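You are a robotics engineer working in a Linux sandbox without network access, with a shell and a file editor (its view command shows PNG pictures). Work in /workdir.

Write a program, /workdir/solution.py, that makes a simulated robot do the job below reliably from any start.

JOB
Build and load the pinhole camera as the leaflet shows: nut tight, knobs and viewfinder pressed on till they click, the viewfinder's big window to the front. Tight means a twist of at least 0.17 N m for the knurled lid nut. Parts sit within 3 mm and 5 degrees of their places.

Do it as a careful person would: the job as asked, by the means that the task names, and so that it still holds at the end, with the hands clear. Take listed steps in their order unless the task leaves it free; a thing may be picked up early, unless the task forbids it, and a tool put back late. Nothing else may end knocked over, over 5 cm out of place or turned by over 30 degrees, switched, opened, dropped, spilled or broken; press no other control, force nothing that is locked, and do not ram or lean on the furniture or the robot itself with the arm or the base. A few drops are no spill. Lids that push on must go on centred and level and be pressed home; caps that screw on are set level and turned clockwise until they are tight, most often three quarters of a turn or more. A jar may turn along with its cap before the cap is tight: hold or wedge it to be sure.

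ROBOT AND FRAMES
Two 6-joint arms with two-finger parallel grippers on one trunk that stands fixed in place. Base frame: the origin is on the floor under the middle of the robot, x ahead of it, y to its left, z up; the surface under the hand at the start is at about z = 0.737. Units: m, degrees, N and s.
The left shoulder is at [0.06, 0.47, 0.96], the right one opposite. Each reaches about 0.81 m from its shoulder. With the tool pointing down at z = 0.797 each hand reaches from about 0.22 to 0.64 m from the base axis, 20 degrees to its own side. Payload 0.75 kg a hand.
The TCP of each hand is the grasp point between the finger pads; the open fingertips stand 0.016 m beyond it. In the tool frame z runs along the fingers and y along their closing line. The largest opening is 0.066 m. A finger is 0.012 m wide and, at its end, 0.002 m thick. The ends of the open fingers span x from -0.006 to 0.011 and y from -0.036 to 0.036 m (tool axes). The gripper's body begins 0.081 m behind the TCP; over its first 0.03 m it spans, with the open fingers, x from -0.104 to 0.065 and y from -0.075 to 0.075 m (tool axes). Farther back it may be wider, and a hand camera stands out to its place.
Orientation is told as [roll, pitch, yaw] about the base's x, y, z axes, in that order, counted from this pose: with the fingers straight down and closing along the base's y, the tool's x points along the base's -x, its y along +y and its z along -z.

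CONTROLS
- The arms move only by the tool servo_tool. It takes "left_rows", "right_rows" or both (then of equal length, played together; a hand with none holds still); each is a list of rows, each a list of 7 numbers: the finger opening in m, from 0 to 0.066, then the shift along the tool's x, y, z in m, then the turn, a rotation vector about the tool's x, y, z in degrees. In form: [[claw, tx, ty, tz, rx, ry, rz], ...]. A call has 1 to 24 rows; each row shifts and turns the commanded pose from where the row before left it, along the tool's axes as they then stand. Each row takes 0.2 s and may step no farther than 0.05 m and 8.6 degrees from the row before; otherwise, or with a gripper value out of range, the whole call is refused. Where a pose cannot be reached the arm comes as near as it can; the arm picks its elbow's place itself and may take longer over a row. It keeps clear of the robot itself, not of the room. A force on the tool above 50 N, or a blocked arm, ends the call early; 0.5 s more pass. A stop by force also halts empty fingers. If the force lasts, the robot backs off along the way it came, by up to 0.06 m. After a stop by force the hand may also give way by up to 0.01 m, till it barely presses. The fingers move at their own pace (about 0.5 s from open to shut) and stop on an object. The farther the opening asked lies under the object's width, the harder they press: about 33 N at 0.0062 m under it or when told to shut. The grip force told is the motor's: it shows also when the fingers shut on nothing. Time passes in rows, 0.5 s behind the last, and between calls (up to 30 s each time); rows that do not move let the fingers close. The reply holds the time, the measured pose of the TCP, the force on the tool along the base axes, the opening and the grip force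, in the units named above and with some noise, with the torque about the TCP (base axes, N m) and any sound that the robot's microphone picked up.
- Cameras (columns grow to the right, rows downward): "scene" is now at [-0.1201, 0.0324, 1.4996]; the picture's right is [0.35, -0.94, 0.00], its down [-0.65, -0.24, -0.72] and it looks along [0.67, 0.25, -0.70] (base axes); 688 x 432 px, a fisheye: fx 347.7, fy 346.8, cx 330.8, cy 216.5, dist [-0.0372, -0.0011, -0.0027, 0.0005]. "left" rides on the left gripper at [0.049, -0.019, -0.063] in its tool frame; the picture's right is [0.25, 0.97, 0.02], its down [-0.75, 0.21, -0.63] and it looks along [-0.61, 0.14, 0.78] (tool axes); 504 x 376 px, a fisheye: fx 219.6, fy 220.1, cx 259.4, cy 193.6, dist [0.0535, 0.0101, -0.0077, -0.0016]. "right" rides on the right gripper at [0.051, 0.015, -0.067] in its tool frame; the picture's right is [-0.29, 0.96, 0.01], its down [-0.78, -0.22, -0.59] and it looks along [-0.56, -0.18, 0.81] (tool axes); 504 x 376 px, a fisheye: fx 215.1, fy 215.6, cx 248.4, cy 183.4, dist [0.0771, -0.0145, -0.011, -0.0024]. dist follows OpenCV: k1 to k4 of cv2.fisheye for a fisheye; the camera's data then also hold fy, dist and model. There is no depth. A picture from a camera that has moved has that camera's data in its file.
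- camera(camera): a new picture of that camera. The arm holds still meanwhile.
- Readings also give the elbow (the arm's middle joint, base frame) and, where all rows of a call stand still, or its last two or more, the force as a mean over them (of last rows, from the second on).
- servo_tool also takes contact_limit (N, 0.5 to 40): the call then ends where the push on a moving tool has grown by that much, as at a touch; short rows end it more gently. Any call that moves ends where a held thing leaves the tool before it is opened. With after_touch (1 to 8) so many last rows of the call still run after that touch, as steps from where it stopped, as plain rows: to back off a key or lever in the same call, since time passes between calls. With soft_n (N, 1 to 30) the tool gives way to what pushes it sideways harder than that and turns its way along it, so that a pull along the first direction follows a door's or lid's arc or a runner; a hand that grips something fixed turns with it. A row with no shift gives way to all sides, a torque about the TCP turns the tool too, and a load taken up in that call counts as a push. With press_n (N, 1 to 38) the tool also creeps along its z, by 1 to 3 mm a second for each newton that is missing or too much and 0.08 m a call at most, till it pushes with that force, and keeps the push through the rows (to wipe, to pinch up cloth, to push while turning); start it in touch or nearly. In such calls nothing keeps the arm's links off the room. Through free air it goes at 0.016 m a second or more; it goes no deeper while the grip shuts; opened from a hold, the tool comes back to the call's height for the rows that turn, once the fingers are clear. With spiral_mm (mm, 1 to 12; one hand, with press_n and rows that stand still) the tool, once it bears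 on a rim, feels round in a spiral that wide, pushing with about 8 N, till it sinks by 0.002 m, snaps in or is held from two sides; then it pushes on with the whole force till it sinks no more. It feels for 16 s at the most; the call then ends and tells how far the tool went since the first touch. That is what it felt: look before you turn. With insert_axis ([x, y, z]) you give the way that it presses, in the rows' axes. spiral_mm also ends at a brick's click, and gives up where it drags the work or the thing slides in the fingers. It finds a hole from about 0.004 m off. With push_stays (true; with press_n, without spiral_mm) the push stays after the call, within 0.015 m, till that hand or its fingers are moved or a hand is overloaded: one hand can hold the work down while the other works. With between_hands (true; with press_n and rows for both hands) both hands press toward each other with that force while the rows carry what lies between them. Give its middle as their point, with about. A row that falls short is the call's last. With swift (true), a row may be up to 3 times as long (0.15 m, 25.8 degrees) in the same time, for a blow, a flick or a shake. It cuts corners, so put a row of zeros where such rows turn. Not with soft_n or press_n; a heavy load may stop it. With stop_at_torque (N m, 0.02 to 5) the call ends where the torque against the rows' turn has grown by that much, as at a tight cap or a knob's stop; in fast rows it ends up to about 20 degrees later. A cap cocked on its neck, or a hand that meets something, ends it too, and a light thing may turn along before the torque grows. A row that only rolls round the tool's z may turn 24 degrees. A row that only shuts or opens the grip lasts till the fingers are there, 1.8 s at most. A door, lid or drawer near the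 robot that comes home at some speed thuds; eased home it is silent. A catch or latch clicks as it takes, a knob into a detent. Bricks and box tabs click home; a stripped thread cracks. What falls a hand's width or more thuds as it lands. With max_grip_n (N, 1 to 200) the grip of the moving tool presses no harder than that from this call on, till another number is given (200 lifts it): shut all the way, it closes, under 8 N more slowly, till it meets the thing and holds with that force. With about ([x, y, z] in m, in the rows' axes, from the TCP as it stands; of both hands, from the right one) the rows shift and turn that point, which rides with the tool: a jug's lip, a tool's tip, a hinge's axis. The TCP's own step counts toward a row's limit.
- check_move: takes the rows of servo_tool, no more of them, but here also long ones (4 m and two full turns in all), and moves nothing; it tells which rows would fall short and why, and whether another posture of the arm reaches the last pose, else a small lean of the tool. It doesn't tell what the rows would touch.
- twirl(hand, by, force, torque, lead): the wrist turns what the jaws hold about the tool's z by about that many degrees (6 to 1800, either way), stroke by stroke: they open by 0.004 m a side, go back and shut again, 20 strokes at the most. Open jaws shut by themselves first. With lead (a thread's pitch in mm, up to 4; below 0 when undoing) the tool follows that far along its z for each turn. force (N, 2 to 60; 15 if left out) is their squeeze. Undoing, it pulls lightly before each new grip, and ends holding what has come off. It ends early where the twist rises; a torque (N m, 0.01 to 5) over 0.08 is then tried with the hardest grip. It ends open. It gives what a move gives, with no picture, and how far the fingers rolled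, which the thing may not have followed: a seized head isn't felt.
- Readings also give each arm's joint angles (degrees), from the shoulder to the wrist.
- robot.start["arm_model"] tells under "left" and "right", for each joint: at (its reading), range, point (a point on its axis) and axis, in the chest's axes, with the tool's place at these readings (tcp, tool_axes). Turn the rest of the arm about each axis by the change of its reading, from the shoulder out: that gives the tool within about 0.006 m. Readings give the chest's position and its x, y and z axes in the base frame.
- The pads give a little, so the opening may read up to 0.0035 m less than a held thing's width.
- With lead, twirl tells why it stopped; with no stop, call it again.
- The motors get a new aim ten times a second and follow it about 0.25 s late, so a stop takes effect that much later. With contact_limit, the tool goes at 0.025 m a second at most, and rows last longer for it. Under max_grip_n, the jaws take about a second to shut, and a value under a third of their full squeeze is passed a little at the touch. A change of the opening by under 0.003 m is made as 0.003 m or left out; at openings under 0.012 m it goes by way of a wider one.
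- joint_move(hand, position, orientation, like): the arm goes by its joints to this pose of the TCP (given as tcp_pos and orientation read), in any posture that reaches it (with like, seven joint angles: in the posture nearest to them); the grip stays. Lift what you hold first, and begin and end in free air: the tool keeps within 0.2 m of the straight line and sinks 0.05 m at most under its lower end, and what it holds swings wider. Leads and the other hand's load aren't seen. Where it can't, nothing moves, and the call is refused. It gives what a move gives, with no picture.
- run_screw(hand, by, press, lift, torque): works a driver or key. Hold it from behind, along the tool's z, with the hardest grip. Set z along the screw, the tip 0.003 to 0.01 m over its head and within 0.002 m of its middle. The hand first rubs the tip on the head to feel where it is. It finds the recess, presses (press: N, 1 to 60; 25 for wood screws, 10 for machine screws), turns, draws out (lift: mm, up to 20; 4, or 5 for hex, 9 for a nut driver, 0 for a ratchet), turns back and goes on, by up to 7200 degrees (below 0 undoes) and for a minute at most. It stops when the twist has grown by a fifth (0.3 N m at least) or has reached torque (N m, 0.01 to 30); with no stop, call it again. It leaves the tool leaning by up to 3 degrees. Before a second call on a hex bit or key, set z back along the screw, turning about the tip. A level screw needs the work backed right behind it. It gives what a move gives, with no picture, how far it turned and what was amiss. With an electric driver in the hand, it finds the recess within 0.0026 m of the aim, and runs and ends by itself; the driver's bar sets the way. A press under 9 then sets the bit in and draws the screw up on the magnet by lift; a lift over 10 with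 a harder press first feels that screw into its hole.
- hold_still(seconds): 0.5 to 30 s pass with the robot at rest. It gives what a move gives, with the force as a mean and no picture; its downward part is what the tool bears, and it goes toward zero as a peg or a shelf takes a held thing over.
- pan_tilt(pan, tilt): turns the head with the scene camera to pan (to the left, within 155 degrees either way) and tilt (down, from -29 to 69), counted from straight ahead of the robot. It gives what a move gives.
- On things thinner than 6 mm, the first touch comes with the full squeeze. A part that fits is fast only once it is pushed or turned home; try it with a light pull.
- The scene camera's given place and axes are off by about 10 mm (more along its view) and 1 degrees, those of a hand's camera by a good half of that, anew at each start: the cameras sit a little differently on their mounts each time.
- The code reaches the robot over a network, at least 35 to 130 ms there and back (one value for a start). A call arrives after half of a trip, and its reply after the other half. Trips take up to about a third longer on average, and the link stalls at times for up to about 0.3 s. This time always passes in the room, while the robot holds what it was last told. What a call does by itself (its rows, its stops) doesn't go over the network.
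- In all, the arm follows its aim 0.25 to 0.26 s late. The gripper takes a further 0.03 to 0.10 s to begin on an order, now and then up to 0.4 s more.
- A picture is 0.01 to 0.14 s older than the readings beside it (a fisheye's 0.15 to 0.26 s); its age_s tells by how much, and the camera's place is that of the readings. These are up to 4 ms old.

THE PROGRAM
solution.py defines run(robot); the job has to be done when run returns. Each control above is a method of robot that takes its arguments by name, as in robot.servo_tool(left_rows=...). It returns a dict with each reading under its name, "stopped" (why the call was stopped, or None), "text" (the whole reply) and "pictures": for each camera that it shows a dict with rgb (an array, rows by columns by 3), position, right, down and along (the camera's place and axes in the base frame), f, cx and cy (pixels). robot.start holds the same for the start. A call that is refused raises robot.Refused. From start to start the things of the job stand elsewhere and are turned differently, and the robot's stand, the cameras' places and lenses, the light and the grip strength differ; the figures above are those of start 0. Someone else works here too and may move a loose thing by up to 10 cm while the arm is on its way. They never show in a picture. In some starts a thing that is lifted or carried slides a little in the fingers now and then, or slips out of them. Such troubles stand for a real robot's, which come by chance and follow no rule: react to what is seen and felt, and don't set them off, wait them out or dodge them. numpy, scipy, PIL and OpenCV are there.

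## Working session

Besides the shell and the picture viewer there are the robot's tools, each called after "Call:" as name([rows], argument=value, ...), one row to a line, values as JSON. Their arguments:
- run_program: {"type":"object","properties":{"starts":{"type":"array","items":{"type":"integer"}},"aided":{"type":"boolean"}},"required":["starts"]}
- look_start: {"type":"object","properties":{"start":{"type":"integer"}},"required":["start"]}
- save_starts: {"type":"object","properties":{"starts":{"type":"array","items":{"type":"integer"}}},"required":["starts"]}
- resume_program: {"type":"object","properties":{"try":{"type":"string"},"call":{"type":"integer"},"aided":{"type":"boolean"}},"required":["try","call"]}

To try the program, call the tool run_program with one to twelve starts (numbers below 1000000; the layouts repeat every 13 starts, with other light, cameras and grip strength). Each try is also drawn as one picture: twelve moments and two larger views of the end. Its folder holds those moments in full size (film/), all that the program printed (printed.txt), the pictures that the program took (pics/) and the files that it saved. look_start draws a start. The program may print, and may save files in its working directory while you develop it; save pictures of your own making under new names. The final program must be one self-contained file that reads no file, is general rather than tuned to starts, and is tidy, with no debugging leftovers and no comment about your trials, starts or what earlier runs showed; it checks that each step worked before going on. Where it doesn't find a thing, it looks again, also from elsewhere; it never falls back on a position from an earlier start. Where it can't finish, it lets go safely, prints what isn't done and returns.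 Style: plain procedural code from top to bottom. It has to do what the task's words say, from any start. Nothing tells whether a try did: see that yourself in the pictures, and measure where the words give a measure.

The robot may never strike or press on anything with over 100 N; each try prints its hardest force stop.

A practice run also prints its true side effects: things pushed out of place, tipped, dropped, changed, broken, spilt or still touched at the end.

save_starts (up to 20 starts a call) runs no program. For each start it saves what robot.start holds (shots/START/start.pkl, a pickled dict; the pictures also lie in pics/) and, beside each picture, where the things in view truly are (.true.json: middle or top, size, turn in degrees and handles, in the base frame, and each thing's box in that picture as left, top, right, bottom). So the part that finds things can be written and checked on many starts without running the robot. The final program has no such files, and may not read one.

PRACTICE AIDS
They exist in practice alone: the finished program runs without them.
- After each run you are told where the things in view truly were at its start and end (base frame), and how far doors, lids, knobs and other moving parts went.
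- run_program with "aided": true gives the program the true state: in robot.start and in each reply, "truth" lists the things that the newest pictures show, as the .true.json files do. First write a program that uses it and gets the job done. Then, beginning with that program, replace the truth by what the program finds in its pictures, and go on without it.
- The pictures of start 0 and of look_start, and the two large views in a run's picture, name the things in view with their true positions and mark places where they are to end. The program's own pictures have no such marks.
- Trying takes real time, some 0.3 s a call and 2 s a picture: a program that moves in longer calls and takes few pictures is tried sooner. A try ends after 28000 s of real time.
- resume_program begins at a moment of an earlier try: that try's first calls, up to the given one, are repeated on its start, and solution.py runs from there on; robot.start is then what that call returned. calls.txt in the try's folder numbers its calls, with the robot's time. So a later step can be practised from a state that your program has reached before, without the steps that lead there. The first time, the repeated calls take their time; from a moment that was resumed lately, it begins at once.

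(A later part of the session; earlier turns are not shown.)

```bash
cd /workdir && cat src/g_find.py src/b_shapes.py; diff -u /tmp/src_039/f_space.py src/f_space.py; diff -u /tmp/src_039/i_handle.py src/i_handle.py; diff -u /tmp/src_039/j_seat.py src/j_seat.py
```

```text
# ---------------------------------------------------------------- recognising things in pictures

UPRIGHT, UPSIDE_DOWN = np.eye(4), turn(X * np.pi)
ON_FRONT, ON_BACK, ON_LEFT, ON_RIGHT = (turn(axis * np.pi / 2) for axis in (X, -X, Y, -Y))
RESTS = {       # how each thing may lie on the table, the likeliest way first
    "body": [UPRIGHT, ON_BACK, ON_FRONT], "slide holder": [UPRIGHT], "knob holder": [UPRIGHT], "lid": [UPRIGHT],
    "film": [UPRIGHT, ON_FRONT], "spool": [UPRIGHT, ON_FRONT], "nut": [UPRIGHT, ON_FRONT],
    "knob": [UPSIDE_DOWN, ON_FRONT, turn(X * 64 * DEG)], "second knob": [UPSIDE_DOWN, ON_FRONT, turn(X * 64 * DEG)],
    "finder": [UPRIGHT, ON_LEFT, ON_RIGHT, UPSIDE_DOWN, ON_FRONT, ON_BACK],
    "mask": [ON_BACK], "plate": [ON_BACK], "shutter": [ON_BACK, turn(X * 84.5 * DEG), ON_LEFT],
}
ROUND = ("film", "spool", "nut", "knob", "second knob")
SLIDES = ("mask", "plate", "shutter")
REELS = ("film", "spool")
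KNOBS = ("knob", "second knob")
PEGS = {"lid": (-29, 0, 10.5), "body": (0, -2.5, 81)}       # the middles of their brass pegs (mm)
NESTS = {       # what each holder may hold, and where (mm)
    "slide holder": (SLIDES, [(0, -44, 4), (0, 0, 4), (0, 44, 4)]), "knob holder": (KNOBS, [(-22.3, 0, 4), (22.3, 0, 4)]),
}
LEAFLET_INK = [(-0.17, 0.685, 0.29, 0.025, 0.45), (-0.34, 0.065, 0.1, 0.035, 0.3), (-0.06, 0.12, 0.11, 0.07, 0.6), (0.3, 0.12, 0.165, 0.06, 0.5)]
LEAFLET_INK += [(-0.355 + 0.24 * (k % 4), 0.515 - 0.215 * (k // 4), 0.09, 0.055, ink)   # middle and half size in widths, darkness
                for k, ink in enumerate((0.7, 0.4, 0.4, 0.4, 0.4, 0.4, 0.25, 0.3))]
LEAFLET_LEAN = turn(-X * 30 * DEG)


def find_leaflet(job, views):
    """Place the leaflet, which the arms must keep off, by the pattern of its pictures."""
    u, v = np.mgrid[-0.48:0.49:0.04, 0.015:0.72:0.04].reshape(2, -1)
    ink = sum(dark * np.clip(0.5 + np.minimum(a - np.abs(u - x), b - np.abs(v - y)) / 0.04, 0, 1) for x, y, a, b, dark in LEAFLET_INK)
    board = apply(LEAFLET_LEAN, np.column_stack([u, 0 * u, v]))
    darkness = []
    for view in views:
        light = cv2.GaussianBlur(view["image"].min(2), (0, 0), 2.5) + 0.05
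        darkness.append(1 - light / cv2.blur(ndimage.maximum_filter(light, 35), (35, 35)))

    def likeness(guesses):
        x, y, yaw, width = guesses.T[..., None]
        flat = x + 1j * y + np.exp(1j * yaw) * width * (board[:, 0] + 1j * board[:, 1])
        points = np.stack([flat.real, flat.imag, job["table"] + width * board[:, 2]], -1)
        total = 0
        for view, dark in zip(views, darkness):
            pixels = project(view, points)
            seen = np.minimum(sample(dark, pixels), 0.6) - ink.mean()
            total += np.sum(sample(view["free"], pixels) * seen * (ink - ink.mean()), 1) * (0.3 if view["camera"] == "scene" else 1)
        return total

    spread = np.array([0.015, 0.015, 5 * DEG, 0.015])
    guesses = job["dice"].uniform((0.6, -0.3, -130 * DEG, 0.37), (0.95, 0.3, -50 * DEG, 0.47), (8000, 4))
    if "leaflet" in job["places"]:
        guesses = job["leaflet"] + job["dice"].normal(size=(800, 4)) * spread
    for shrink in (1, 0.6, 0.35, 0.2, 0.1):
        best = guesses[np.argsort(-likeness(guesses))[:int(40 * shrink)]]
        guesses = np.repeat(best, 25, 0) + job["dice"].normal(size=(25 * len(best), 4)) * spread * shrink
    job["leaflet"] = x, y, yaw, _ = best[0]
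    job["places"]["leaflet"] = shift(x, y, job["table"]) @ turn(Z * yaw) @ LEAFLET_LEAN
    set_scale(job, job["scale"])


def tones(colours):
    """Brightness and two colour ratios, as logarithms."""
    logs = np.log(np.maximum(colours, 0) + 0.06)
    return np.stack([logs.mean(-1), logs[..., 0] - logs[..., 1], logs[..., 1] - logs[..., 2]], -1)


def standing_out(view):
    """For each pixel, from 0 to 1: how surely it is other than the bare table, and how sharp an edge runs through it."""
    if "stands_out" not in view:
        tone = tones(cv2.GaussianBlur(view["image"], (0, 0), 1.0))
        bare = (view["free"] > 0) & (np.abs(tone) < (0.7, 0.08, 0.08)).all(2)
        for _ in range(3):
            sums = cv2.GaussianBlur(np.dstack([tone * bare[..., None], bare]).astype(np.float32), (0, 0), 16)
            ground = sums[..., :3] / (sums[..., 3:] + 1e-4)
            differs = np.linalg.norm((tone - ground) / (0.2, 0.08, 0.08), axis=2)
            bare &= tone[..., 0] > ground[..., 0] - 0.08
        slope = np.hypot(*np.gradient(tone[..., 0] - cv2.GaussianBlur(tone[..., 0], (0, 0), 3)))
        sharp = slope / max(3.5 * np.median(slope[bare]), 0.01) - 1
        view["stands_out"] = np.clip([1.25 * (differs - 0.6), 2 * sharp], 0, 1).astype(np.float32)
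    return view["stands_out"]


def filled_in(image, radius):
    """An image with its dark patches of up to a radius (in pixels) filled."""
    return cv2.morphologyEx(image, cv2.MORPH_CLOSE, cv2.getStructuringElement(cv2.MORPH_ELLIPSE, (int(radius) * 2 + 1,) * 2))


def patch_gains(job, view, name, point, cell, count):
    """For a square of a view round a point: its rays, and per paint how much better it explains them than what is known."""
    eye = view["pose"][:3, 3]
    across = unit(np.cross(point - eye, view["pose"][:3, 1]))
    steps = np.arange(-count, count + 1)[:, None] * cell
    points = point + steps * across + steps[:, None] * unit(np.cross(point - eye, across))
    pixels = project(view, points)
    alike = np.exp(-0.5 * np.sum(((tones(sample(view["image"], pixels)) - tones(COLOURS)[:, None, None]) / TONE_SPREADS[:, None, None]) ** 2, -1))
    light = sample(view["image"], pixels).mean(2) + 0.02
    alike[BLACK] = np.maximum(alike[BLACK], light < 0.16)
    thing, sharp = (sample(layer, pixels) for layer in standing_out(view))
    gains = thing * (1.1 + alike) - 1
    dark = 2.6 - 3.3 * light / filled_in(light, 0.02 / cell)
    gains[CHROME] = filled_in(sharp, 0.008 / cell) * 1.4 * alike[CHROME] - 0.6      # chrome shows by its edges
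    gains[BLACK] = np.minimum(gains[BLACK], dark)                                   # a wide shade is not black
    depth, paint, _ = (a.reshape(thing.shape) for a in cast_all(view, surroundings(job, name), pixels.reshape(-1, 2)))
    gains = np.where(np.isfinite(depth), alike - np.take_along_axis(alike, paint[None], 0) - 0.2, gains)
    gains[BLACK] *= np.where(paint == HOLLOW, np.clip(light / 0.06 - 1.7, 0, 1), 1) # nor is the dark of a chamber
    if name == "mask":                                                              # its thin bars blur into the wood behind them
        gains[BLACK] = np.where(np.isin(paint, LIGHT_WOODS), np.minimum(dark, 1), gains[BLACK])
    ways = unit(points - eye)
    hidden = (depth < length(point - eye) - 0.01) & (depth * ways[..., 2] > point[2] - eye[2] + 2 * MM)
    hidden |= np.isinf(depth) & (on_level(view, pixels, view["table"])[..., 0] < PLATFORM[0])
    return ways, (gains * sample(view["free"], pixels) * ~hidden * cell ** 2).astype(np.float32)


def sunk_in_body(job, points):
    """For some points: how far each lies under the body's upper side (-inf beside the body), and whether in a chamber."""
    grid = np.mgrid[-90:91, -50:51].reshape(2, -1).T @ [X, Y] * MM
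    depth, paint = (a.reshape(181, 101) for a in cast(job["shapes"]["body"], 50 * Z, unit(grid - 50 * Z)))
    local = apply(inv(job["places"].get("body", np.eye(4))), points)
    cell = tuple(np.clip(local[..., k] / MM + half + 0.5, 0, 2 * half).astype(int) for k, half in enumerate((90, 50)))
    sunk = 50 - depth[cell] - local[..., 2]
    return sunk, (sunk > 0) & ndimage.binary_dilation(paint == HOLLOW, iterations=2)[cell]


def colour_fit(job, views, name, pose):
    """The area (m2) of the pictures that a thing at a pose explains by its colours, less the area that speaks against it."""
    shape, total = job["shapes"][name], 0.0
    for view in views:
        ways, gains = patch_gains(job, view, name, apply(pose, shape["middle"]), shape["radius"] / 45, 45)
        eye, ways = view["pose"][:3, 3], ways.reshape(-1, 3)
        depth, paint = cast(shape, apply(inv(pose), eye), ways @ pose[:3, :3])
        hit = np.flatnonzero(paint >= 0)
        hit = hit[sunk_in_body(job, eye + ways[hit] * depth[hit, None])[0] < MM]
        total += float(gains.reshape(len(PAINTS), -1)[paint[hit], hit].sum())
    return total


def colour_matches(job, view, name, rest, spot, spread):
    """For each heading, the place near a spot where a thing that rests one way best explains a view, as (area, pose), best first."""
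    shape, eye = job["shapes"][name], view["pose"][:3, 3]
    rest = rest @ shift(-shape["middle"])
    point = np.append(spot[:2], job["table"] - apply(rest, shape["edge_points"])[:, 2].min() + shape["low"][2])
    spare = int(spread / shape["radius"] * 18) + 1
    ways, gains = patch_gains(job, view, name, point, shape["radius"] / 18, 18 + spare)
    matches = []
    for yaw in range(0, 360, 360 if name in ROUND and abs(rest[2, 2]) > 0.9 else 12):
        pose = shift(point) @ turn(Z * yaw * DEG) @ rest
        paint = cast(shape, apply(inv(pose), eye), ways[spare:-spare, spare:-spare].reshape(-1, 3) @ pose[:3, :3])[1].reshape(37, 37)
        areas = sum(cv2.matchTemplate(gains[k], (paint == k).astype(np.float32), cv2.TM_CCORR) for k in {0, *paint[paint >= 0]})
        row, column = np.unravel_index(areas.argmax(), areas.shape)
        way = ways[row + 18, column + 18]
        matches.append((float(areas.max()), shift(eye + way * (point[2] - eye[2]) / way[2] - point) @ pose))
    return sorted(matches, key=lambda match: -match[0])


def spun(pose, angle):
    """A pose turned about the upright through its origin."""
    return moved(pose, np.append(0 * X, angle * Z))


def fit_resting(job, views, name, pose, spread=4):
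    """Fit the outline of a thing that rests at about a pose. Adds the area that its colours explain."""
    tilt = 1.5 if name in SLIDES else 0.1
    found = refit(job, views, name, pose, freedom(pose, (spread, spread, 0.3), (tilt, tilt, 2 * spread)), 0.65, 3)
    return {**found, "area": colour_fit(job, views, name, found["pose"]) / len(views)}


def merit(found):
    return max(found["area"], 0.0) * found["share"] * (found["share"] > SEEN)


def is_possible(job, name, pose):
    """Whether a thing at a pose would keep out of the table and the other things."""
    skin = part_skin(job, name, pose)
    chambered = sunk_in_body(job, skin[:, :3])[1]
    return min(skin[:, 2].min() - job["table"], clearance(job, skin[~chambered], (name, "leaflet"))) > -6 * MM


def recognise(job, views, names, spot, spread):
    """Which of some things rests near a spot in one view or two, and at what pose. None if no one's outline is there."""
    matches, unusual = [], 0.7 if len(views) == 1 else 0.88
    for name in names:
        for rank, rest in enumerate(RESTS[name]):
            area, pose = colour_matches(job, views[0], name, rest, spot, spread)[0]
            matches.append((area, unusual if rank or name in SLIDES else 1.0, name, rest, pose))
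    most, best = 80 * MM ** 2, None
    for area, odds, name, rest, pose in sorted(matches, key=lambda match: -match[0] * match[1])[:10]:
        if area * odds > most:
            closer = colour_matches(job, views[0], name, rest, apply(pose, job["shapes"][name]["middle"]), 8 * MM)
            for _, pose in closer[:20 if name == "finder" else 5]:
                found = fit_resting(job, views, name, pose)
                if odds * merit(found) > most and is_possible(job, name, found["pose"]):
                    most, best = odds * merit(found), {**found, "name": name}
    return best


def surface_points(shape):
    """Points spread evenly over a shape's faces (counted from its middle), their outward directions and their paints."""
    grid, found = np.mgrid[-1:1:90j, -1:1:90j].reshape(2, -1).T * shape["radius"], []
    for out in np.vstack([np.eye(3), -np.eye(3)]):
        ways = unit(grid @ np.array([np.roll(out, 1), np.roll(out, 2)]) - 10 * out)
        depth, paint = cast(shape, shape["middle"] + 10 * out, ways)
        found.append(np.column_stack([10 * out + ways * depth[:, None], 0 * ways + out, paint])[paint >= 0])
    found = np.random.default_rng(0).permutation(np.vstack(found))[:300]
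    return found[:, :3], found[:, 3:6], found[:, 6].astype(int)


def turned_over(job, name, pose, axis):
    """A thing's pose after half a turn about one of its own axes through its middle."""
    middle = job["shapes"][name]["centres"][0] if name in PEGS else job["shapes"][name]["middle"] * (1, 0, 1)
    return pose @ shift(middle) @ turn(axis * np.pi) @ shift(-middle)


def likely_poses(job, views, name, spot, spread, on_body):
    """Poses near a spot, at any tilt and height, at which a thing best explains the colours of several views."""
    shape, dice = job["shapes"][name], job["dice"]
    points, normals, paints = surface_points(shape)
    cell = (spread + shape["radius"] + 0.02) / 100
    patches = [(view["pose"][:3, 3], *patch_gains(job, view, name, spot, cell, 100)) for view in views]
    places, turns, broods = spot + dice.uniform((-1, -1, -0.3), (1, 1, 0.7), (8000, 3)) * spread, Rotation.random(8000, dice), 8000
    for blur, keep in zip(shape["radius"] * np.geomspace(0.2, 0.015, 16), np.geomspace(150, 8, 16).astype(int)):
        axes = turns.as_matrix().transpose(0, 2, 1)
        spots = points @ axes
        places[:, 2] = np.maximum(places[:, 2], job["table"] - 2 * MM - spots[..., 2].min(1))
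        afloat = np.clip(-2 * MM - sunk_in_body(job, spots + places[:, None])[0].max(1), 0, 0.1) * on_body
        places[:, 2] -= afloat
        sunk, chambered = sunk_in_body(job, spots + places[:, None])
        facings = normals @ axes * (sunk < MM)[..., None]
        scores = -0.3 * len(views) * cell ** 2 * np.sum((sunk > MM) & ~chambered, 1) - (afloat >= 0.1)
        for eye, ways, gains in patches:
            seen = (spots + places[:, None] - eye) @ unit([ways[-1, 100] - ways[0, 100], ways[100, -1] - ways[100, 0], ways[100, 100]]).T
            cells = np.clip(seen[..., :2] / seen[..., 2:] * length(spot - eye) / cell + 100.5, 0, 200).astype(int)
            soft = ndimage.gaussian_filter(ndimage.maximum_filter(gains, (1, *[int(blur / cell) + 1] * 2)), (0, blur / cell / 2, blur / cell / 2))
            scores += np.sum(soft[paints, cells[..., 0], cells[..., 1]] * np.maximum(facings @ unit(eye - places)[..., None], 0)[..., 0], 1)
        best = np.arange(broods) * (len(scores) // broods) + scores.reshape(broods, -1).argmax(1)
        best = best[np.argsort(-scores[best])[:keep]]
        poses = [frame(*axes[k], places[k]) @ shift(-shape["middle"]) for k in best]
        steps = dice.normal(size=(20 * keep, 6)) * blur * (np.arange(20 * keep) % 20 > 0)[:, None]
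        places, broods = places[best.repeat(20)] + steps[:, :3], keep
        turns = Rotation.from_rotvec(1.5 * steps[:, 3:] / shape["radius"]) * turns[best.repeat(20)]
    return poses


def recognise_fallen(job, views, names, spot, spread, resting, on_body=False):
    """Which of some things shows near a spot in several views, however it lies or leans, and at what pose. None if none does.

    The best of some resting poses that single views gave is kept unless another pose fits clearly better."""
    least_share, least_merit = (0.55, 20 * MM ** 2) if len(views) > 2 else (SURE, 60 * MM ** 2)
    fits = [(1.2, fit["name"], fit_resting(job, views, fit["name"], fit["pose"])) for fit in resting if fit]
    for name in names:
        for pose in likely_poses(job, views, name, spot, spread, on_body):
            for start in (turned_over(job, name, pose, axis) for axis in (0 * X, X, Y, Z)[:4 if name in ("shutter", "lid") else 1]):
                found = refit(job, views, name, start, freedom(start, (3, 3, 3), (6, 6, 6), job["shapes"][name]["middle"]), 0.65, 2)
                if found["share"] > least_share and is_possible(job, name, found["pose"]):
                    fits.append((1.0, name, {**found, "area": colour_fit(job, views, name, found["pose"]) / len(views)}))
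    fits = [(odds * merit(found) * found["share"], {**found, "name": name}) for odds, name, found in fits if merit(found) > least_merit]
    return max(fits, key=lambda fit: fit[0], default=(0, None))[1]
# ---------------------------------------------------------------- the kit's shapes, in mm at nominal size

PAINTS = {                      # colour relative to the table top
    "table": (0.92, 0.92, 0.92), "wood": (0.44, 0.32, 0.23), "hollow": (0.06, 0.04, 0.02), "brass": (0.6, 0.43, 0.12),
    "pale": (0.73, 0.6, 0.47), "steel": (0.25, 0.24, 0.24), "black": (0.18, 0.18, 0.18), "yellow": (0.79, 0.62, 0.14),
    "green": (0.25, 0.4, 0.29), "red": (0.5, 0.19, 0.17), "beech": (0.86, 0.71, 0.53), "oak": (0.68, 0.54, 0.37),
    "chrome": (0.7, 0.7, 0.7), "polished": (0.55, 0.38, 0.1), "shade": (0.26, 0.18, 0.08), "print": (0.6, 0.55, 0.5),
}
COLOURS = np.array(list(PAINTS.values()))
BLACK, HOLLOW, RED, CHROME, *LIGHT_WOODS = (list(PAINTS).index(paint) for paint in ("black", "hollow", "red", "chrome", "oak", "beech"))
GLOSSY = [list(PAINTS).index(paint) for paint in ("chrome", "polished", "print")] + LIGHT_WOODS     # these may look dark or light
TONE_SPREADS = np.array([(0.6, 0.12 + 0.2 * (r - g) / r, 0.12 + 0.3 * (g - b) / g) for r, g, b in COLOURS])
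TONE_SPREADS[[RED, *GLOSSY[:3]]] = (0.6, 0.25, 0.3), (1.2, 0.2, 0.2), (1.5, 0.25, 0.5), (1.0, 0.3, 0.4)
EDGE_NOISE = 0.35               # pixels
SEEN, SURE = 0.45, 0.65         # shares of an outline that have to be found
TOP = 72.0                      # the body's rim
LID = 8.0                       # the lid's thickness


def box(x0, x1, y0, y1, z0, z1, paint):
    return [(None, (x0, y0, z0), (x1, y1, z1), paint)]


def rod(x, y, radius, z0, z1, paint):
    return [(2, (x - radius, y - radius, z0), (x + radius, y + radius, z1), paint)]


def boss(z, radius, y0, y1, paint):
    return [(1, (-radius, y0, z - radius), (radius, y1, z + radius), paint)]


def opening(x0, x1, y0, y1, paint="hollow", layer=1):
    return box(x0, x1, y0, y1, TOP - 1, TOP + 0.02 * layer, paint)


def lid_hole(x, y, radius):
    return rod(x, y, radius, -0.02, LID + 0.02, "shade")


def mirrored(solids):
    return solids + [(axis, (-hi[0], *lo[1:]), (-lo[0], *hi[1:]), paint) for axis, lo, hi, paint in solids]


REEL_ENDS = rod(0, 0, 12.45, 0, 2, "black") + rod(0, 0, 12.45, 60, 62, "black") + rod(0, 0, 5.3, 61, 62.02, "hollow")
SOLIDS = {
    "body": box(-75, 75, -28, 28, 1.4, TOP, "wood") + opening(-33, 33, -22.9, -7.15) + opening(-33, 33, 2.15, 23)
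    + rod(0, -2.5, 2.9, TOP, 90.1, "brass") + box(31, 65.4, -28.3, -27, 15.4, 27.4, "brass")
    + mirrored(opening(42.6, 69.67, -7.5, 19.5) + opening(32, 42, 15.15, 23) + opening(41, 43, 15.15, 19.5)
               + opening(32, 35.56, 7.55, 11.47) + rod(56.35, -18.2, 1.8, TOP, 77.7, "brass")
               + opening(15.5, 19.1, -22.9, -17, "steel", 2) + opening(12.45, 16, -20.05, -17, "steel", 2)
               + box(14.1, 18, -35.8, -28, 16.1, 62.2, "pale") + box(10.6, 15, -35.8, -33.1, 16.1, 62.2, "pale")),
    "film": REEL_ENDS + rod(0, 0, 11.7, 2, 60, "yellow") + rod(0, 0, 11.8, 21.5, 40.5, "green"),
    "spool": REEL_ENDS + rod(0, 0, 6.4, 2, 60, "black"),
    "mask": mirrored(box(28.4, 35, -1.5, 1.5, 0, 64, "black")) + box(-35, 35, -1.5, 1.5, 60.5, 64, "black")
    + box(-35, 35, -1.5, 1.5, 0, 3.5, "black"),
    "plate": box(-15, 15, -0.8, 0.8, 0, 64, "brass") + boss(32, 5.8, -1, 1, "black"),
    "shutter": box(-13, 13, -2, 2, 0, 68, "red") + boss(51.6, 3.8, -7, -2, "brass"),
    "lid": box(-75, 75, -28, 28, 0, LID, "beech") + rod(-29, 0, 3.3, LID, 13, "brass") + lid_hole(0, -2.55, 3.2)
    + mirrored(lid_hole(56, 5.85, 3.5) + lid_hole(56, -18.1, 2.55)),
    "nut": rod(0, 0, 10.85, 0, 11, "polished") + rod(0, 0, 3.2, -0.02, 11.02, "hollow"),
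    "knob": rod(0, 0, 3.2, 0, 15, "chrome") + rod(0, 0, 7, 15, 17.7, "black") + rod(0, 0, 10.85, 17.7, 28, "black"),
    "finder": box(-8.85, 8.85, -13, 13, 7.7, 21, "chrome") + box(-8.8, 8.8, -12.9, 12.9, 0, 7.7, "chrome")
    + box(-7.5, 7.5, -13.2, -12, 8.8, 19.3, "black") + boss(13.8, 3.1, 12, 13.2, "black"),
    "slide holder": box(-45, 45, -62, 62, 0, 16, "oak"),
    "knob holder": box(-42, 42, -18, 18, 0, 18, "oak"),
}
SOLIDS["second knob"] = SOLIDS["knob"]


def make_shape(solids, scale):
    """Solids in metres (boxes, and rods along an axis), with points along all their edges."""
    solids = [(axis, np.array(lo) * scale * MM, np.array(hi) * scale * MM, list(PAINTS).index(p)) for axis, lo, hi, p in solids]
    lows, highs = np.array([s[1] for s in solids]), np.array([s[2] for s in solids])
    low, high = lows.min(0), highs.max(0)
    spacing = float(np.clip(length(high - low) / 80, 0.8 * MM, 2 * MM))
    points, ways = [], []
    for axis, lo, hi, _ in solids:
        if axis is not None:
            along, radius = np.eye(3)[axis], (hi[0] - lo[0]) / 2
            a = np.linspace(0, 2 * np.pi, max(12, int(2 * np.pi * radius / spacing)), endpoint=False)[:, None]
            out = np.cos(a) * X + np.sin(a) * np.cross(along, X)
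            for sign in (-1, 1):
                points.append((lo + hi + sign * along * (hi - lo)) / 2 + radius * out)
                ways.append(np.cross(along, out))
            continue
        for k in range(3):
            count = int(np.ceil((hi[k] - lo[k]) / spacing))
            for first in (lo, hi):
                for second in (lo, hi):
                    p = np.zeros((count, 3))
                    p[:, k] = lo[k] + (np.arange(count) + 0.5) / count * (hi[k] - lo[k])
                    p[:, k - 1], p[:, k - 2] = first[k - 1], second[k - 2]
                    points.append(p)
                    ways.append(np.tile(np.eye(3)[k], (count, 1)))
    return {"solids": solids, "low": low, "high": high, "middle": (low + high) / 2, "radius": length(high - low) / 2 + MM,
            "centres": (lows + highs) / 2, "halves": (highs - lows) / 2, "round": np.array([s[0] == 2 for s in solids]),
            "spacing": spacing, "edge_points": np.vstack(points), "edge_ways": np.vstack(ways)}
--- /tmp/src_039/f_space.py	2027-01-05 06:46:05.241838847 +0000
+++ src/f_space.py	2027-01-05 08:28:21.123263890 +0000
@@ -205,10 +205,12 @@
                for name, pose in job["places"].items() if name not in ignore)
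 
 
-def look_poses(job, hand, point, distance, slope, bearing, ignore, room):
-    """Free postures, best first, that show a point from about a distance, looking down at about a slope and along a bearing."""
+def look_poses(job, hand, point, distance, slope, bearing, ignore, room, wide):
+    """Free postures, best first, that show a point from about a distance, looking down at about a slope and along a bearing.
+
+    A wide look keeps the fingers farther aside."""
     mount = job[hand]["mount"]
-    sight = unit(np.array([0.0, 0, 0.06]) - mount[:3, 3])
+    sight = unit((0.2 if wide else 0.06) * Z - mount[:3, 3])
     outward = heading(point - SHOULDER[hand])
     options = []
     for lean, side in [(0, 0)] + [(a, b) for a in (15, 30, 45, 60, 75) for b in range(-90, 91, 30 if a < 40 else 15)]:
@@ -228,10 +230,10 @@
                 yield q
 
 
-def look_at(job, hand, point, distance, slope=55 * DEG, bearing=None, ignore=(), room=0.02):
+def look_at(job, hand, point, distance, slope=55 * DEG, bearing=None, ignore=(), room=0.02, wide=False):
     """Take a picture of a point with a hand's camera. None if the hand gets nowhere near."""
     for _ in range(2):
-        for _, q in zip(range(4), look_poses(job, hand, point, distance, slope, bearing, ignore, room)):
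+        for _, q in zip(range(4), look_poses(job, hand, point, distance, slope, bearing, ignore, room, wide)):
             if travel(job, hand, q):
                 return snap(job, hand)
         park(job, hand)
--- /tmp/src_039/i_handle.py	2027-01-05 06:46:05.241879517 +0000
+++ src/i_handle.py	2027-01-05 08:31:48.052603238 +0000
@@ -96,6 +96,11 @@
     return height <= 0 or glide(job, hand, goal, pace) and ((goal - tool_pose(job, hand))[2, 3] < 6 * MM or glide(job, hand, goal, pace))
 
 
+def below_stud(job, height):
+    """How far something at a height has to rise to be well clear of the body's stud."""
+    return job["table"] + 0.09 * job["scale"] + 0.018 - height
+
+
 def look_round(job, hand, posture, spins=(80, 50), count=1):
     """Go to a posture, taking some pictures with the hand turned aside and one there. None at all if the arm doesn't get there."""
     views = []
@@ -137,20 +142,32 @@
     return moved(pose @ shift(point), np.append(0 * X, tilt * (length(tilt) < 3.5 * DEG))) @ shift(-point)
 
 
+def is_still_there(job, views, name):
+    """Whether some views show a part about where it is believed to be. Its place, and that of what bears it, are updated."""
+    holder, pose = holder_of(job, name), job["places"][name]
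+    if is_on_body(job, name, pose):
+        perch = inv(job["places"]["body"]) @ pose
+        update_place(job, views, "body")
+        job["places"][name] = job["places"]["body"] @ perch
+        return update_place(job, views, name, 1.5)
+    enough = max(SEEN, SURE - 0.04 * max(1, job["forgotten"].count(name)))
+    return (not holder or update_holder(job, views, holder)) and update_place(job, views, name, 4, enough)
+
+
 def pick(job, name, plan):
     """Pick a part up as planned, checking its place from just above. Gives whether the hand holds it."""
     hand, holder = plan["hand"], holder_of(job, name)
     make_way(job, hand)
     views = look_round(job, hand, angles_for(job, hand, shift(0.03 * Z) @ job["places"][name] @ plan["pose"]))
-    enough = max(SEEN, SURE - 0.04 * max(1, job["forgotten"].count(name)))
-    if not views or holder and not update_holder(job, views, holder) or not update_place(job, views, name, 4, enough):
+    if not views or not is_still_there(job, views, name):
         forget(job, name)
         return False
     pose = levelled(job["places"][name], plan["pinch"]) if plan["by_touch"] else job["places"][name]
     goal = shift(tips_too_low(job, pose @ plan["pose"], plan["opening"]) * Z) @ pose @ plan["pose"]
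     set_claw(job, hand, plan["opening"])
     if come_down(job, hand, goal) and (not plan["by_touch"] or sink(job, hand, 8 * MM)) and close_on(job, hand, name, plan, pose):
-        rise(job, hand, 0.022 * (name != "body"), 0.004)
+        out_of_body = below_stud(job, part_skin(job, name, pose)[:, 2].min()) * is_on_body(job, name, pose)
+        rise(job, hand, max(out_of_body, 0.022 * (name != "body")), 0.004)
         if not (holder and still_holds(job, hand) and holder_came_along(job, hand, holder)):
             return still_holds(job, hand)
         glide(job, hand, goal, 0.004, free=False)
--- /tmp/src_039/j_seat.py	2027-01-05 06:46:05.241893887 +0000
+++ src/j_seat.py	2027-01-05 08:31:48.053051549 +0000
@@ -173,9 +173,9 @@
     send(job, hand, [start + lead] * 3, 0.006)
 
 
-def below_stud(job, hand):
-    """How far the fingertips have to rise to be well clear of the body's stud."""
-    return job["table"] + 0.09 * job["scale"] + 0.018 - apply(tool_pose(job, hand), PAD)[2]
+def clearing_lift(job, hand):
+    """How far the fingertips have to rise to be well clear of the body."""
+    return max(0.02, below_stud(job, apply(tool_pose(job, hand), PAD)[2]))
 
 
 def stays_over_body(job, hand):
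@@ -199,7 +199,7 @@
             rub(job, hand, goal, PAD, MM, -leeway, 6)
         proud = landing(job, hand, goal, PAD)[0] - leeway
         note("  tamp", proud / MM)
-        rise(job, hand, max(0.02, below_stud(job, hand)))
+        rise(job, hand, clearing_lift(job, hand))
         if proud <= 0:
             break
     set_claw(job, hand, OPEN)
@@ -214,7 +214,7 @@
     tool = tool_for(job, hand, seat, drop)
     if name in REELS:
         settle(job, hand, tool, apply(arm["held"], job["shapes"][name]["high"] * Z), 0.5 * MM, MM, 2 * MM)
-    let_go(job, hand, max(0.02, below_stud(job, hand)))
+    let_go(job, hand, clearing_lift(job, hand))
     if not stays_over_body(job, hand) or name in job["places"]:
         return False
     proud = tamp(job, hand, name, tool)
```

```bash
cd /workdir && cat src/j_seat.py; cat dev/onbody.py /tmp/t.py dev/inject2.py
```

```text
# ---------------------------------------------------------------- guiding a held part into its seat

def likeliest(fits, pose, steps, weight):
    """The best of some fits, counting against each how many steps it lies from the expected pose."""
    return max(fits, key=lambda fit: fit["share"] - weight * length(np.linalg.solve(steps, gap(pose, fit["pose"]))) ** 2)


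def body_in(job, view):
    """The body's pose as one view shows it, or None."""
    body = job["places"]["body"]
    steps = freedom(body, (3, 3, 2), (0.5, 0.5, 2), TOP * MM * Z)
    close_by = fit_edges([view], job["shapes"]["body"], body, steps, surroundings(job, "body"), (4, 3, 2))
    found = likeliest([refit(job, [view], "body", body, steps), close_by], body, steps, 0.006)
    return found["pose"] if found["share"] > SEEN and found["count"] * found["share"] > 70 else None


def against_body(job, hand, views):
    """Place the body by some views, and shift each view so that it agrees with that place. Needs two views that show it.

    If none of two or more does, the body is taken as missing."""
    before = job["places"]["body"]
    seen = [(view, body) for view in views if view for body in [body_in(job, view)] if body is not None]
    if not seen and sum(view is not None for view in views) > 1:
        forget(job, "body")
    if len(seen) < 2:
        return []
    weights = [10 if view["camera"] == hand else 1 for view, _ in seen]
    job["places"]["body"] = moved(before, np.average([gap(before, body) for _, body in seen], 0, weights))
    return [{**view, "pose": job["places"]["body"] @ inv(body) @ view["pose"]} for view, body in seen]


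def sight(job, hand, point):
    """Measure how the held part lies against the body, in two pictures that the other hand takes from different sides."""
    arm, other = job[hand], OTHER[hand]
    outward = heading(point - SHOULDER[other])
    now = heading(point - apply(tool_pose(job, other), job[other]["mount"][:3, 3]))
    bearings = sorted((outward + SIDE[other] * side * DEG for side in (-10, 70)), key=lambda bearing: abs(wrap(bearing - now)))
    views = [snap(job, hand)] if arm["width"] > 0.012 else []
    views += [look_at(job, other, point, 0.15, 30 * DEG, bearing, (), 0.016) for bearing in bearings]
    views = against_body(job, hand, views)
    if not views:
        note("  sight: too few views")
        return False
    tool = tool_pose(job, hand)
    pose = tool @ arm["held"]
    spin = 0.15 if arm["holds"] == "finder" else 1      # the pads square this small part better than a picture shows it
    steps = freedom(pose, (2, 2, 2), (2.5, 3, spin), apply(inv(arm["held"]), PAD), tool[:3, :3])
    fits = [refit(job, views, arm["holds"], pose, share * steps, 0.65, tries) for share, tries in ((0.3, 1), (1, 16))]
    found = likeliest(fits, pose, steps, 0.004)
    note("  sight", len(views), found["share"], gap(arm["held"], inv(tool) @ found["pose"]) / UNITS)
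    if found["share"] > SEEN:
        arm["held"] = inv(tool) @ found["pose"]
    return found["share"] > SEEN


def tool_for(job, hand, seat, height):
    """The tool pose that holds the part at a height over its seat."""
    return job["places"]["body"] @ shift(height * Z) @ seat @ inv(job[hand]["held"])


def rub(job, hand, goal, point, spread, depth, tries=10):
    """Bear lightly on what is under a point of the tool and rub about till it has sunk by a depth. Gives whether it has."""
    sink(job, hand, landing(job, hand, goal, point)[0] + depth + 2.3 * MM)
    for attempt in range(tries + 1):
        height, miss, slopes = landing(job, hand, goal, point)
        note("   rub", height / MM, (miss / UNITS)[[0, 1, 5]], job[hand]["torques"][1])
        if height < -depth or attempt == tries:
            return height < -depth
        step = wrist_step(slopes, miss + job["dice"].uniform(-1.7, 1.7, 6) * spread * (1 + attempt / 10) * (1, 1, 0, 0, 0, 20))
        step += np.sign(step) * job["dice"].uniform(0.1 * DEG, 0.35 * DEG, 6)
        step[1] = -(height + depth + 2.3 * MM + 0.2 * MM * attempt) / slopes[2, 1]
        drive(job, hand, [job[hand]["q"] + step], joints=step != 0, free=False)


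def feel_in(job, hand, goal, height, spread):
    """Land the held part from a height on the mouth of its seat, a few times till it drops in. Gives whether it did.

    A reel swivels in the fingers when its foot is dragged, so it is rubbed less."""
    point, rubs = job[hand]["held"][:3, 3], 2 if job[hand]["holds"] in REELS else 8
    for number in range(3):
        aim = moved(goal, job["dice"].normal(size=6) * spread * min(0.4 + number, 2) * (1, 1, 0, 0, 0, 5))
        settle(job, hand, aim, point, 0.5 * MM, height, 0.5 * height, 18)
        note("   hover", landing(job, hand, goal, point)[0] / MM, landing(job, hand, goal, point)[1] / UNITS)
        if rub(job, hand, aim, point, spread, 2.2 * MM, rubs):
            return True
        sink(job, hand, landing(job, hand, goal, point)[0] - height)
    return False


def off_seat(job, hand, seat):
    """The step from its seat to where the held part is, in the body's axes."""
    return gap(seat, inv(job["places"]["body"]) @ tool_pose(job, hand) @ job[hand]["held"])


def clicked(job):
    """Whether the part in work has been heard to click home, and not to pop out since."""
    return max(job["sounds"].rfind("snap"), job["sounds"].rfind("click")) > job["sounds"].rfind("pop")


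def enter(job, hand, seat):
    """Carry the held part to its seat, or lift it out of that, and get its foot in. Gives whether it is seen or heard to be in."""
    arm, name = job[hand], job[hand]["holds"]
    entries = np.array(SEATS[name][1]) * job["scale"] * MM
    mouth = apply(job["places"]["body"], seat[:3, 3] + (entries[0] + 0.008) * Z)
    job["sounds"] = ""
    for attempt in range(4):
        off = off_seat(job, hand, seat)
        if length(off[:2]) < 0.015 and not rise(job, hand, entries[0] + 0.012 - off[2]) and name == "nut":
            return relax(job, hand)                     # its thread has caught already
        make_way(job, hand)
        if not travel(job, hand, angles_for(job, hand, tool_for(job, hand, seat, entries[0] + 0.014), 5 * DEG)) or not still_holds(job, hand):
            break
        settle(job, hand, tool_for(job, hand, seat, entries[0]), arm["held"][:3, 3], 3 * MM, 11 * MM, 4 * MM)
        if sight(job, hand, mouth):
            if best_seating(job, hand, name, grasp_of(job, hand), 5 * DEG)[1] is None:
                break
            settle(job, hand, tool_for(job, hand, seat, entries[0]), arm["held"][:3, 3], 2 * MM, 10 * MM, 4 * MM)
            if all(feel_in(job, hand, tool_for(job, hand, seat, entry), height * MM, (0.3 + 0.2 * attempt) * MM)
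                   for entry, height in zip(entries, (6, 4.2))):
                sink(job, hand, off_seat(job, hand, seat)[2] - entries[-1] + 7 * MM)
                if name in PRESSED_ON and clicked(job) or seen_in(job, hand, seat, mouth, entries[-1]):
                    return True
        if "body" not in job["places"] or attempt == 3:
            forget(job, "body")
            break
    return False


def seen_in(job, hand, seat, mouth, entry):
    """Whether a new look shows the held part in line with its seat and well below the height at which it enters."""
    sight(job, hand, mouth)
    if "body" not in job["places"] or not still_holds(job, hand):
        return False
    off = off_seat(job, hand, seat)
    note("  entered", off / UNITS, entry / MM)
    return length(off[:2]) < 4 * MM and length(off[3:5]) < 6 * DEG and off[2] < entry - min(3.5 * MM, 0.3 * entry)


def lower(job, hand, seat, height):
    """Slide the held part down to a height over its seat, rubbing where it sticks. Gives whether it got there."""
    start = off_seat(job, hand, seat)[2]
    for level in np.linspace(start, height, int(abs(start - height) / 0.011) + 2)[1:]:
        glide(job, hand, tool_for(job, hand, seat, level), 0.003, free=False)
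        note("  lower", level / MM, off_seat(job, hand, seat) / UNITS, job[hand]["torques"][1])
        if off_seat(job, hand, seat)[2] > level + 5 * MM:
            if not rub(job, hand, tool_for(job, hand, seat, level + 5 * MM), job[hand]["held"][:3, 3], 0.5 * MM, 0):
                return False
    return True


def touch_top(job, hand, name, tool):
    """Set the fingertips lightly on a part that was let go in its seat. Gives their pose if the part were just too high."""
    top = np.array(SEATS[name][0]) * job["scale"] * MM + (job["shapes"][name]["high"] + 3.5 * MM) * Z
    aside = 16 * MM * np.sign(apply(inv(job["places"]["body"]), SHOULDER[hand])[0]) * X * (name == "mask")
    lowest = PAD - 5 * MM * np.clip(6 * tool[2, 0], -1, 1) * X
    goal = shift(apply(job["places"]["body"], top + aside) - apply(tool, lowest)) @ tool
    glide(job, hand, shift(7 * MM * Z) @ goal, 0.004, free=False)
    settle(job, hand, goal, PAD, MM, 6 * MM, 4 * MM, 6)
    sink(job, hand, landing(job, hand, goal, PAD)[0] + 4 * MM)
    return goal


def press(job, hand, most):
    """Push straight down with the fingertips, harder and harder, till something clicks or a force is read. Then ease off."""
    arm = job[hand]
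    start = arm["aim_q"]
    lead = -arm_jacobian(hand, arm["q"] + arm["offsets"], PAD)[2] / STIFFNESS
    for force in range(3, most + 6, 3):
        went = send(job, hand, [start + lead * force] * 3, 0.006)
        note("   press", force, job["reading"].get(hand + "_mean force"), apply(inv(job["places"]["body"]) @ tool_pose(job, hand), PAD) / MM)
        if clicked(job) or not went or job["reading"][hand + "_mean force"][2] > most:
            break
    send(job, hand, [start + lead] * 3, 0.006)


def clearing_lift(job, hand):
    """How far the fingertips have to rise to be well clear of the body."""
    return max(0.02, below_stud(job, apply(tool_pose(job, hand), PAD)[2]))


def stays_over_body(job, hand):
    """Check the body's place from where a hand is. If it has gone, find it and return the hand over it. Gives whether it is there."""
    if update_place(job, [snap(job, hand)], "body"):
        return True
    over = inv(job["places"]["body"]) @ tool_pose(job, hand)
    forget(job, "body")
    back = bring_body(job) and make_way(job, hand) and travel(job, hand, angles_for(job, hand, job["places"]["body"] @ over, 5 * DEG))
    return back and update_place(job, [snap(job, hand)], "body")


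def tamp(job, hand, name, tool):
    """Push a part that was let go in its seat down with the fingertips. Gives by how much its top is felt to be too high."""
    set_claw(job, hand, 0 if name in SLIDES else 0.014)
    for leeway, force in ((0, 0), (MM, 0), (MM, 12)):
        goal = touch_top(job, hand, name, tool)
        if force:
            press(job, hand, force)
        if landing(job, hand, goal, PAD)[0] > leeway:
            rub(job, hand, goal, PAD, MM, -leeway, 6)
        proud = landing(job, hand, goal, PAD)[0] - leeway
        note("  tamp", proud / MM)
        rise(job, hand, clearing_lift(job, hand))
        if proud <= 0:
            break
    set_claw(job, hand, OPEN)
    return proud


def drop_in(job, hand, seat, drop):
    """Lower a slide or a reel that has entered, let it go just over its seat and see that it is down."""
    arm, name = job[hand], job[hand]["holds"]
    if not lower(job, hand, seat, drop + 2 * MM):
        return False
    tool = tool_for(job, hand, seat, drop)
    if name in REELS:
        settle(job, hand, tool, apply(arm["held"], job["shapes"][name]["high"] * Z), 0.5 * MM, MM, 2 * MM)
    let_go(job, hand, clearing_lift(job, hand))
    if not stays_over_body(job, hand) or name in job["places"]:
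        return False
    proud = tamp(job, hand, name, tool)
    if proud > 0:
        job["places"][name] = job["places"]["body"] @ shift((proud + 4.5 * MM) * Z) @ seat
    return proud <= 0


def lay_on(job, hand, seat):
    """Let the lid, once it has entered, down onto the rim, or the nut onto its thread, and leave it there."""
    height, tries = (6.5 * MM, 3) if job[hand]["holds"] == "nut" else (3.3 * MM, 10)
    if rub(job, hand, tool_for(job, hand, seat, height), job[hand]["held"][:3, 3], 0.5 * MM, 0, tries) or job[hand]["holds"] == "nut":
        let_go(job, hand)
    return not job[hand]["holds"]
exec(open('/workdir/dev/w.py').read())
CASES=[('029_54',196,420,'mask'),('031_60',169,390,'mask'),('043_5',171,350,'mask'),('043_4',186,380,'mask'),('043_0',443,660,'shutter'),('043_5',705,760,'shutter'),('043_9',216,250,'plate'),
('043_1',639,690,'film'),('043_3',576,660,'spool'),('043_9',576,615,'spool'),('043_2',1284,1350,'lid'),('043_9',788,890,'nut'),('043_1',1426,1490,'second knob'),('043_9',1517,1555,'finder'),
('043_2',498,640,'shutter'),('043_4',415,600,'plate'),('043_1',213,420,'plate'),('043_0',227,400,'plate'),('043_2',779,830,'film'),('043_2',967,1020,'spool')]
def case(k,count=4):
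    f='/tmp/case%d.pkl'%k
    if not os.path.exists(f):
        run,a,b,name=CASES[k];D=load(run);c=[]
        for r in D['views']:
            if a<=r['n']<b and r['camera']!='scene' and 'body' in r['job']['places']:
                B=r['job']['places']['body'];p=apply(B,TOP*MM*Z);e=np.array(r['picture']['position'])
                if unit(p-e)@r['picture']['along']>(.6 if k==1 else .85) and .13<length(p-e)<(.5 if k==1 else .3):
                    job,v=getview(D,r);px=project(v,apply(B,np.array([(x,y,TOP) for x in(-60,0,60) for y in(-25,25)])*MM))
                    if sample(v['free'],px).mean()>.6 and np.isinf(ndimage.map_coordinates(v['fingers'],px.T[::-1],order=0)).mean()>.45: c.append((length(p-e),unit(p-e),v))
        c.sort(key=lambda x:x[0]);ch=[c[0]]
        while len(ch)<min(4,len(c)): ch.append(max(c,key=lambda x:min(length(x[1]-y[1]) for y in ch)))
        st=[r for r in D['views'] if r['n']>=a][0]
        pickle.dump((st,[x[2] for x in ch],name),open(f,'wb'))
    st,views,name=pickle.load(open(f,'rb'));job=jobat(None,st);job['places'].pop(name,None);job.setdefault('forgotten',[])
    for h in HANDS: job[h]['holds']=None
    return job,against_body(job,None,views[:count]),name
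TOPS=[('044_0',406),('044_0',528),('044_1',376),('044_1',459),('044_2',306),('044_2',386),('044_5',344),('044_5',421),('044_7',579),('044_7',651),('044_8',323),('044_8',392),('044_9',269),('044_9',349),('044_4',496),('044_7',484)]
_case=case
def case(k):
    if k<20: return _case(k)
    f='/tmp/case%d.pkl'%k;run,n,name=(TOPS[k-20]+('mask',))[:3]
    if not os.path.exists(f):
        D=load(run);rs=[r for r in D['views'] if r['tag']=='top' and r['n']<=n][-4:]
        pickle.dump((rs[0],[getview(D,r)[1] for r in rs],name),open(f,'wb'))
    return _case(k)
exec(open('/workdir/dev/onbody.py').read())
from multiprocessing import Pool
def note(*a):pass
def one(k):
    t=time.time();job,views,name=case(k);B=job['places']['body'];p=apply(B,(TOP+8+LID*('lid' in job['fitted']))*MM*Z)
    globals()['missing']=lambda job:[name]
    f=recognise_on_body(job,views,p)
    print(k,name,'%.0fs'%(time.time()-t),f and (round(f['share'],2),round(f['area']*1e6),f['count']))
    sh=job['shapes'][name]
    return [overlay(v,apply(f['pose'],sh['middle']),.06,[(sh,f['pose'],surroundings(job,name))],180,'%d %s'%(k,name)) for v in views[:2]] if f else []
cv2.setNumThreads(0)
ks=[int(a) for a in sys.argv[1:]] or range(len(CASES))
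tile(sum(Pool(2).map(one,ks,1),[]),8)


# drops over the seat: the mask again and again, the others once
OVER = ['mask'] * 3 + [n for n in SEATS if RNG.random() < .6]
INJECT = ['nothing']
MOST_SURVEYS = 3
_sight = sight
def sight(job, hand, point):
    name = job[hand]['holds']
    if name in OVER and length(off_seat(job, hand, seat_poses(job, name)[0])[:2]) < 0.015:
        step = np.append(RNG.normal(size=2) * RNG.choice([4, 8, 14]) * MM, RNG.uniform(6, 60) * MM)
        glide(job, hand, shift(step[2] * Z) @ tool_pose(job, hand), 0.01)
        q = angles_for(job, hand, shift(step * (1, 1, 0)) @ tool_pose(job, hand), 8 * DEG)
        if q is not None and clearance(job, arm_skin(job, hand, q)) > 2 * MM:
            glide(job, hand, shift(step * (1, 1, 0)) @ tool_pose(job, hand), 0.01)
        set_claw(job, hand, min(OPEN, max(0.014, job[hand]['width'] + 0.012)))
        set_claw(job, hand, 0); pause(job, hand, 2)
        note('INJECTED', name, step / MM); DEV['dropped'].append(name); OVER.remove(name); DEV.update(surveys=0, tries=0)
        return False
    return _sight(job, hand, point)
_search_body = search_body
def search_body(job):
    DEV['tag'] = 'top'
    _search_body(job)
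    DEV['tag'] = None
    if DEV['dropped']: note('  DROPPED', DEV['dropped'][-1], rel_truth(job, DEV['dropped'][-1]))
def fit_part(job, name):
    DEV.update(part=name, surveys=0, tries=0)
    return _fit_part(job, name)
```

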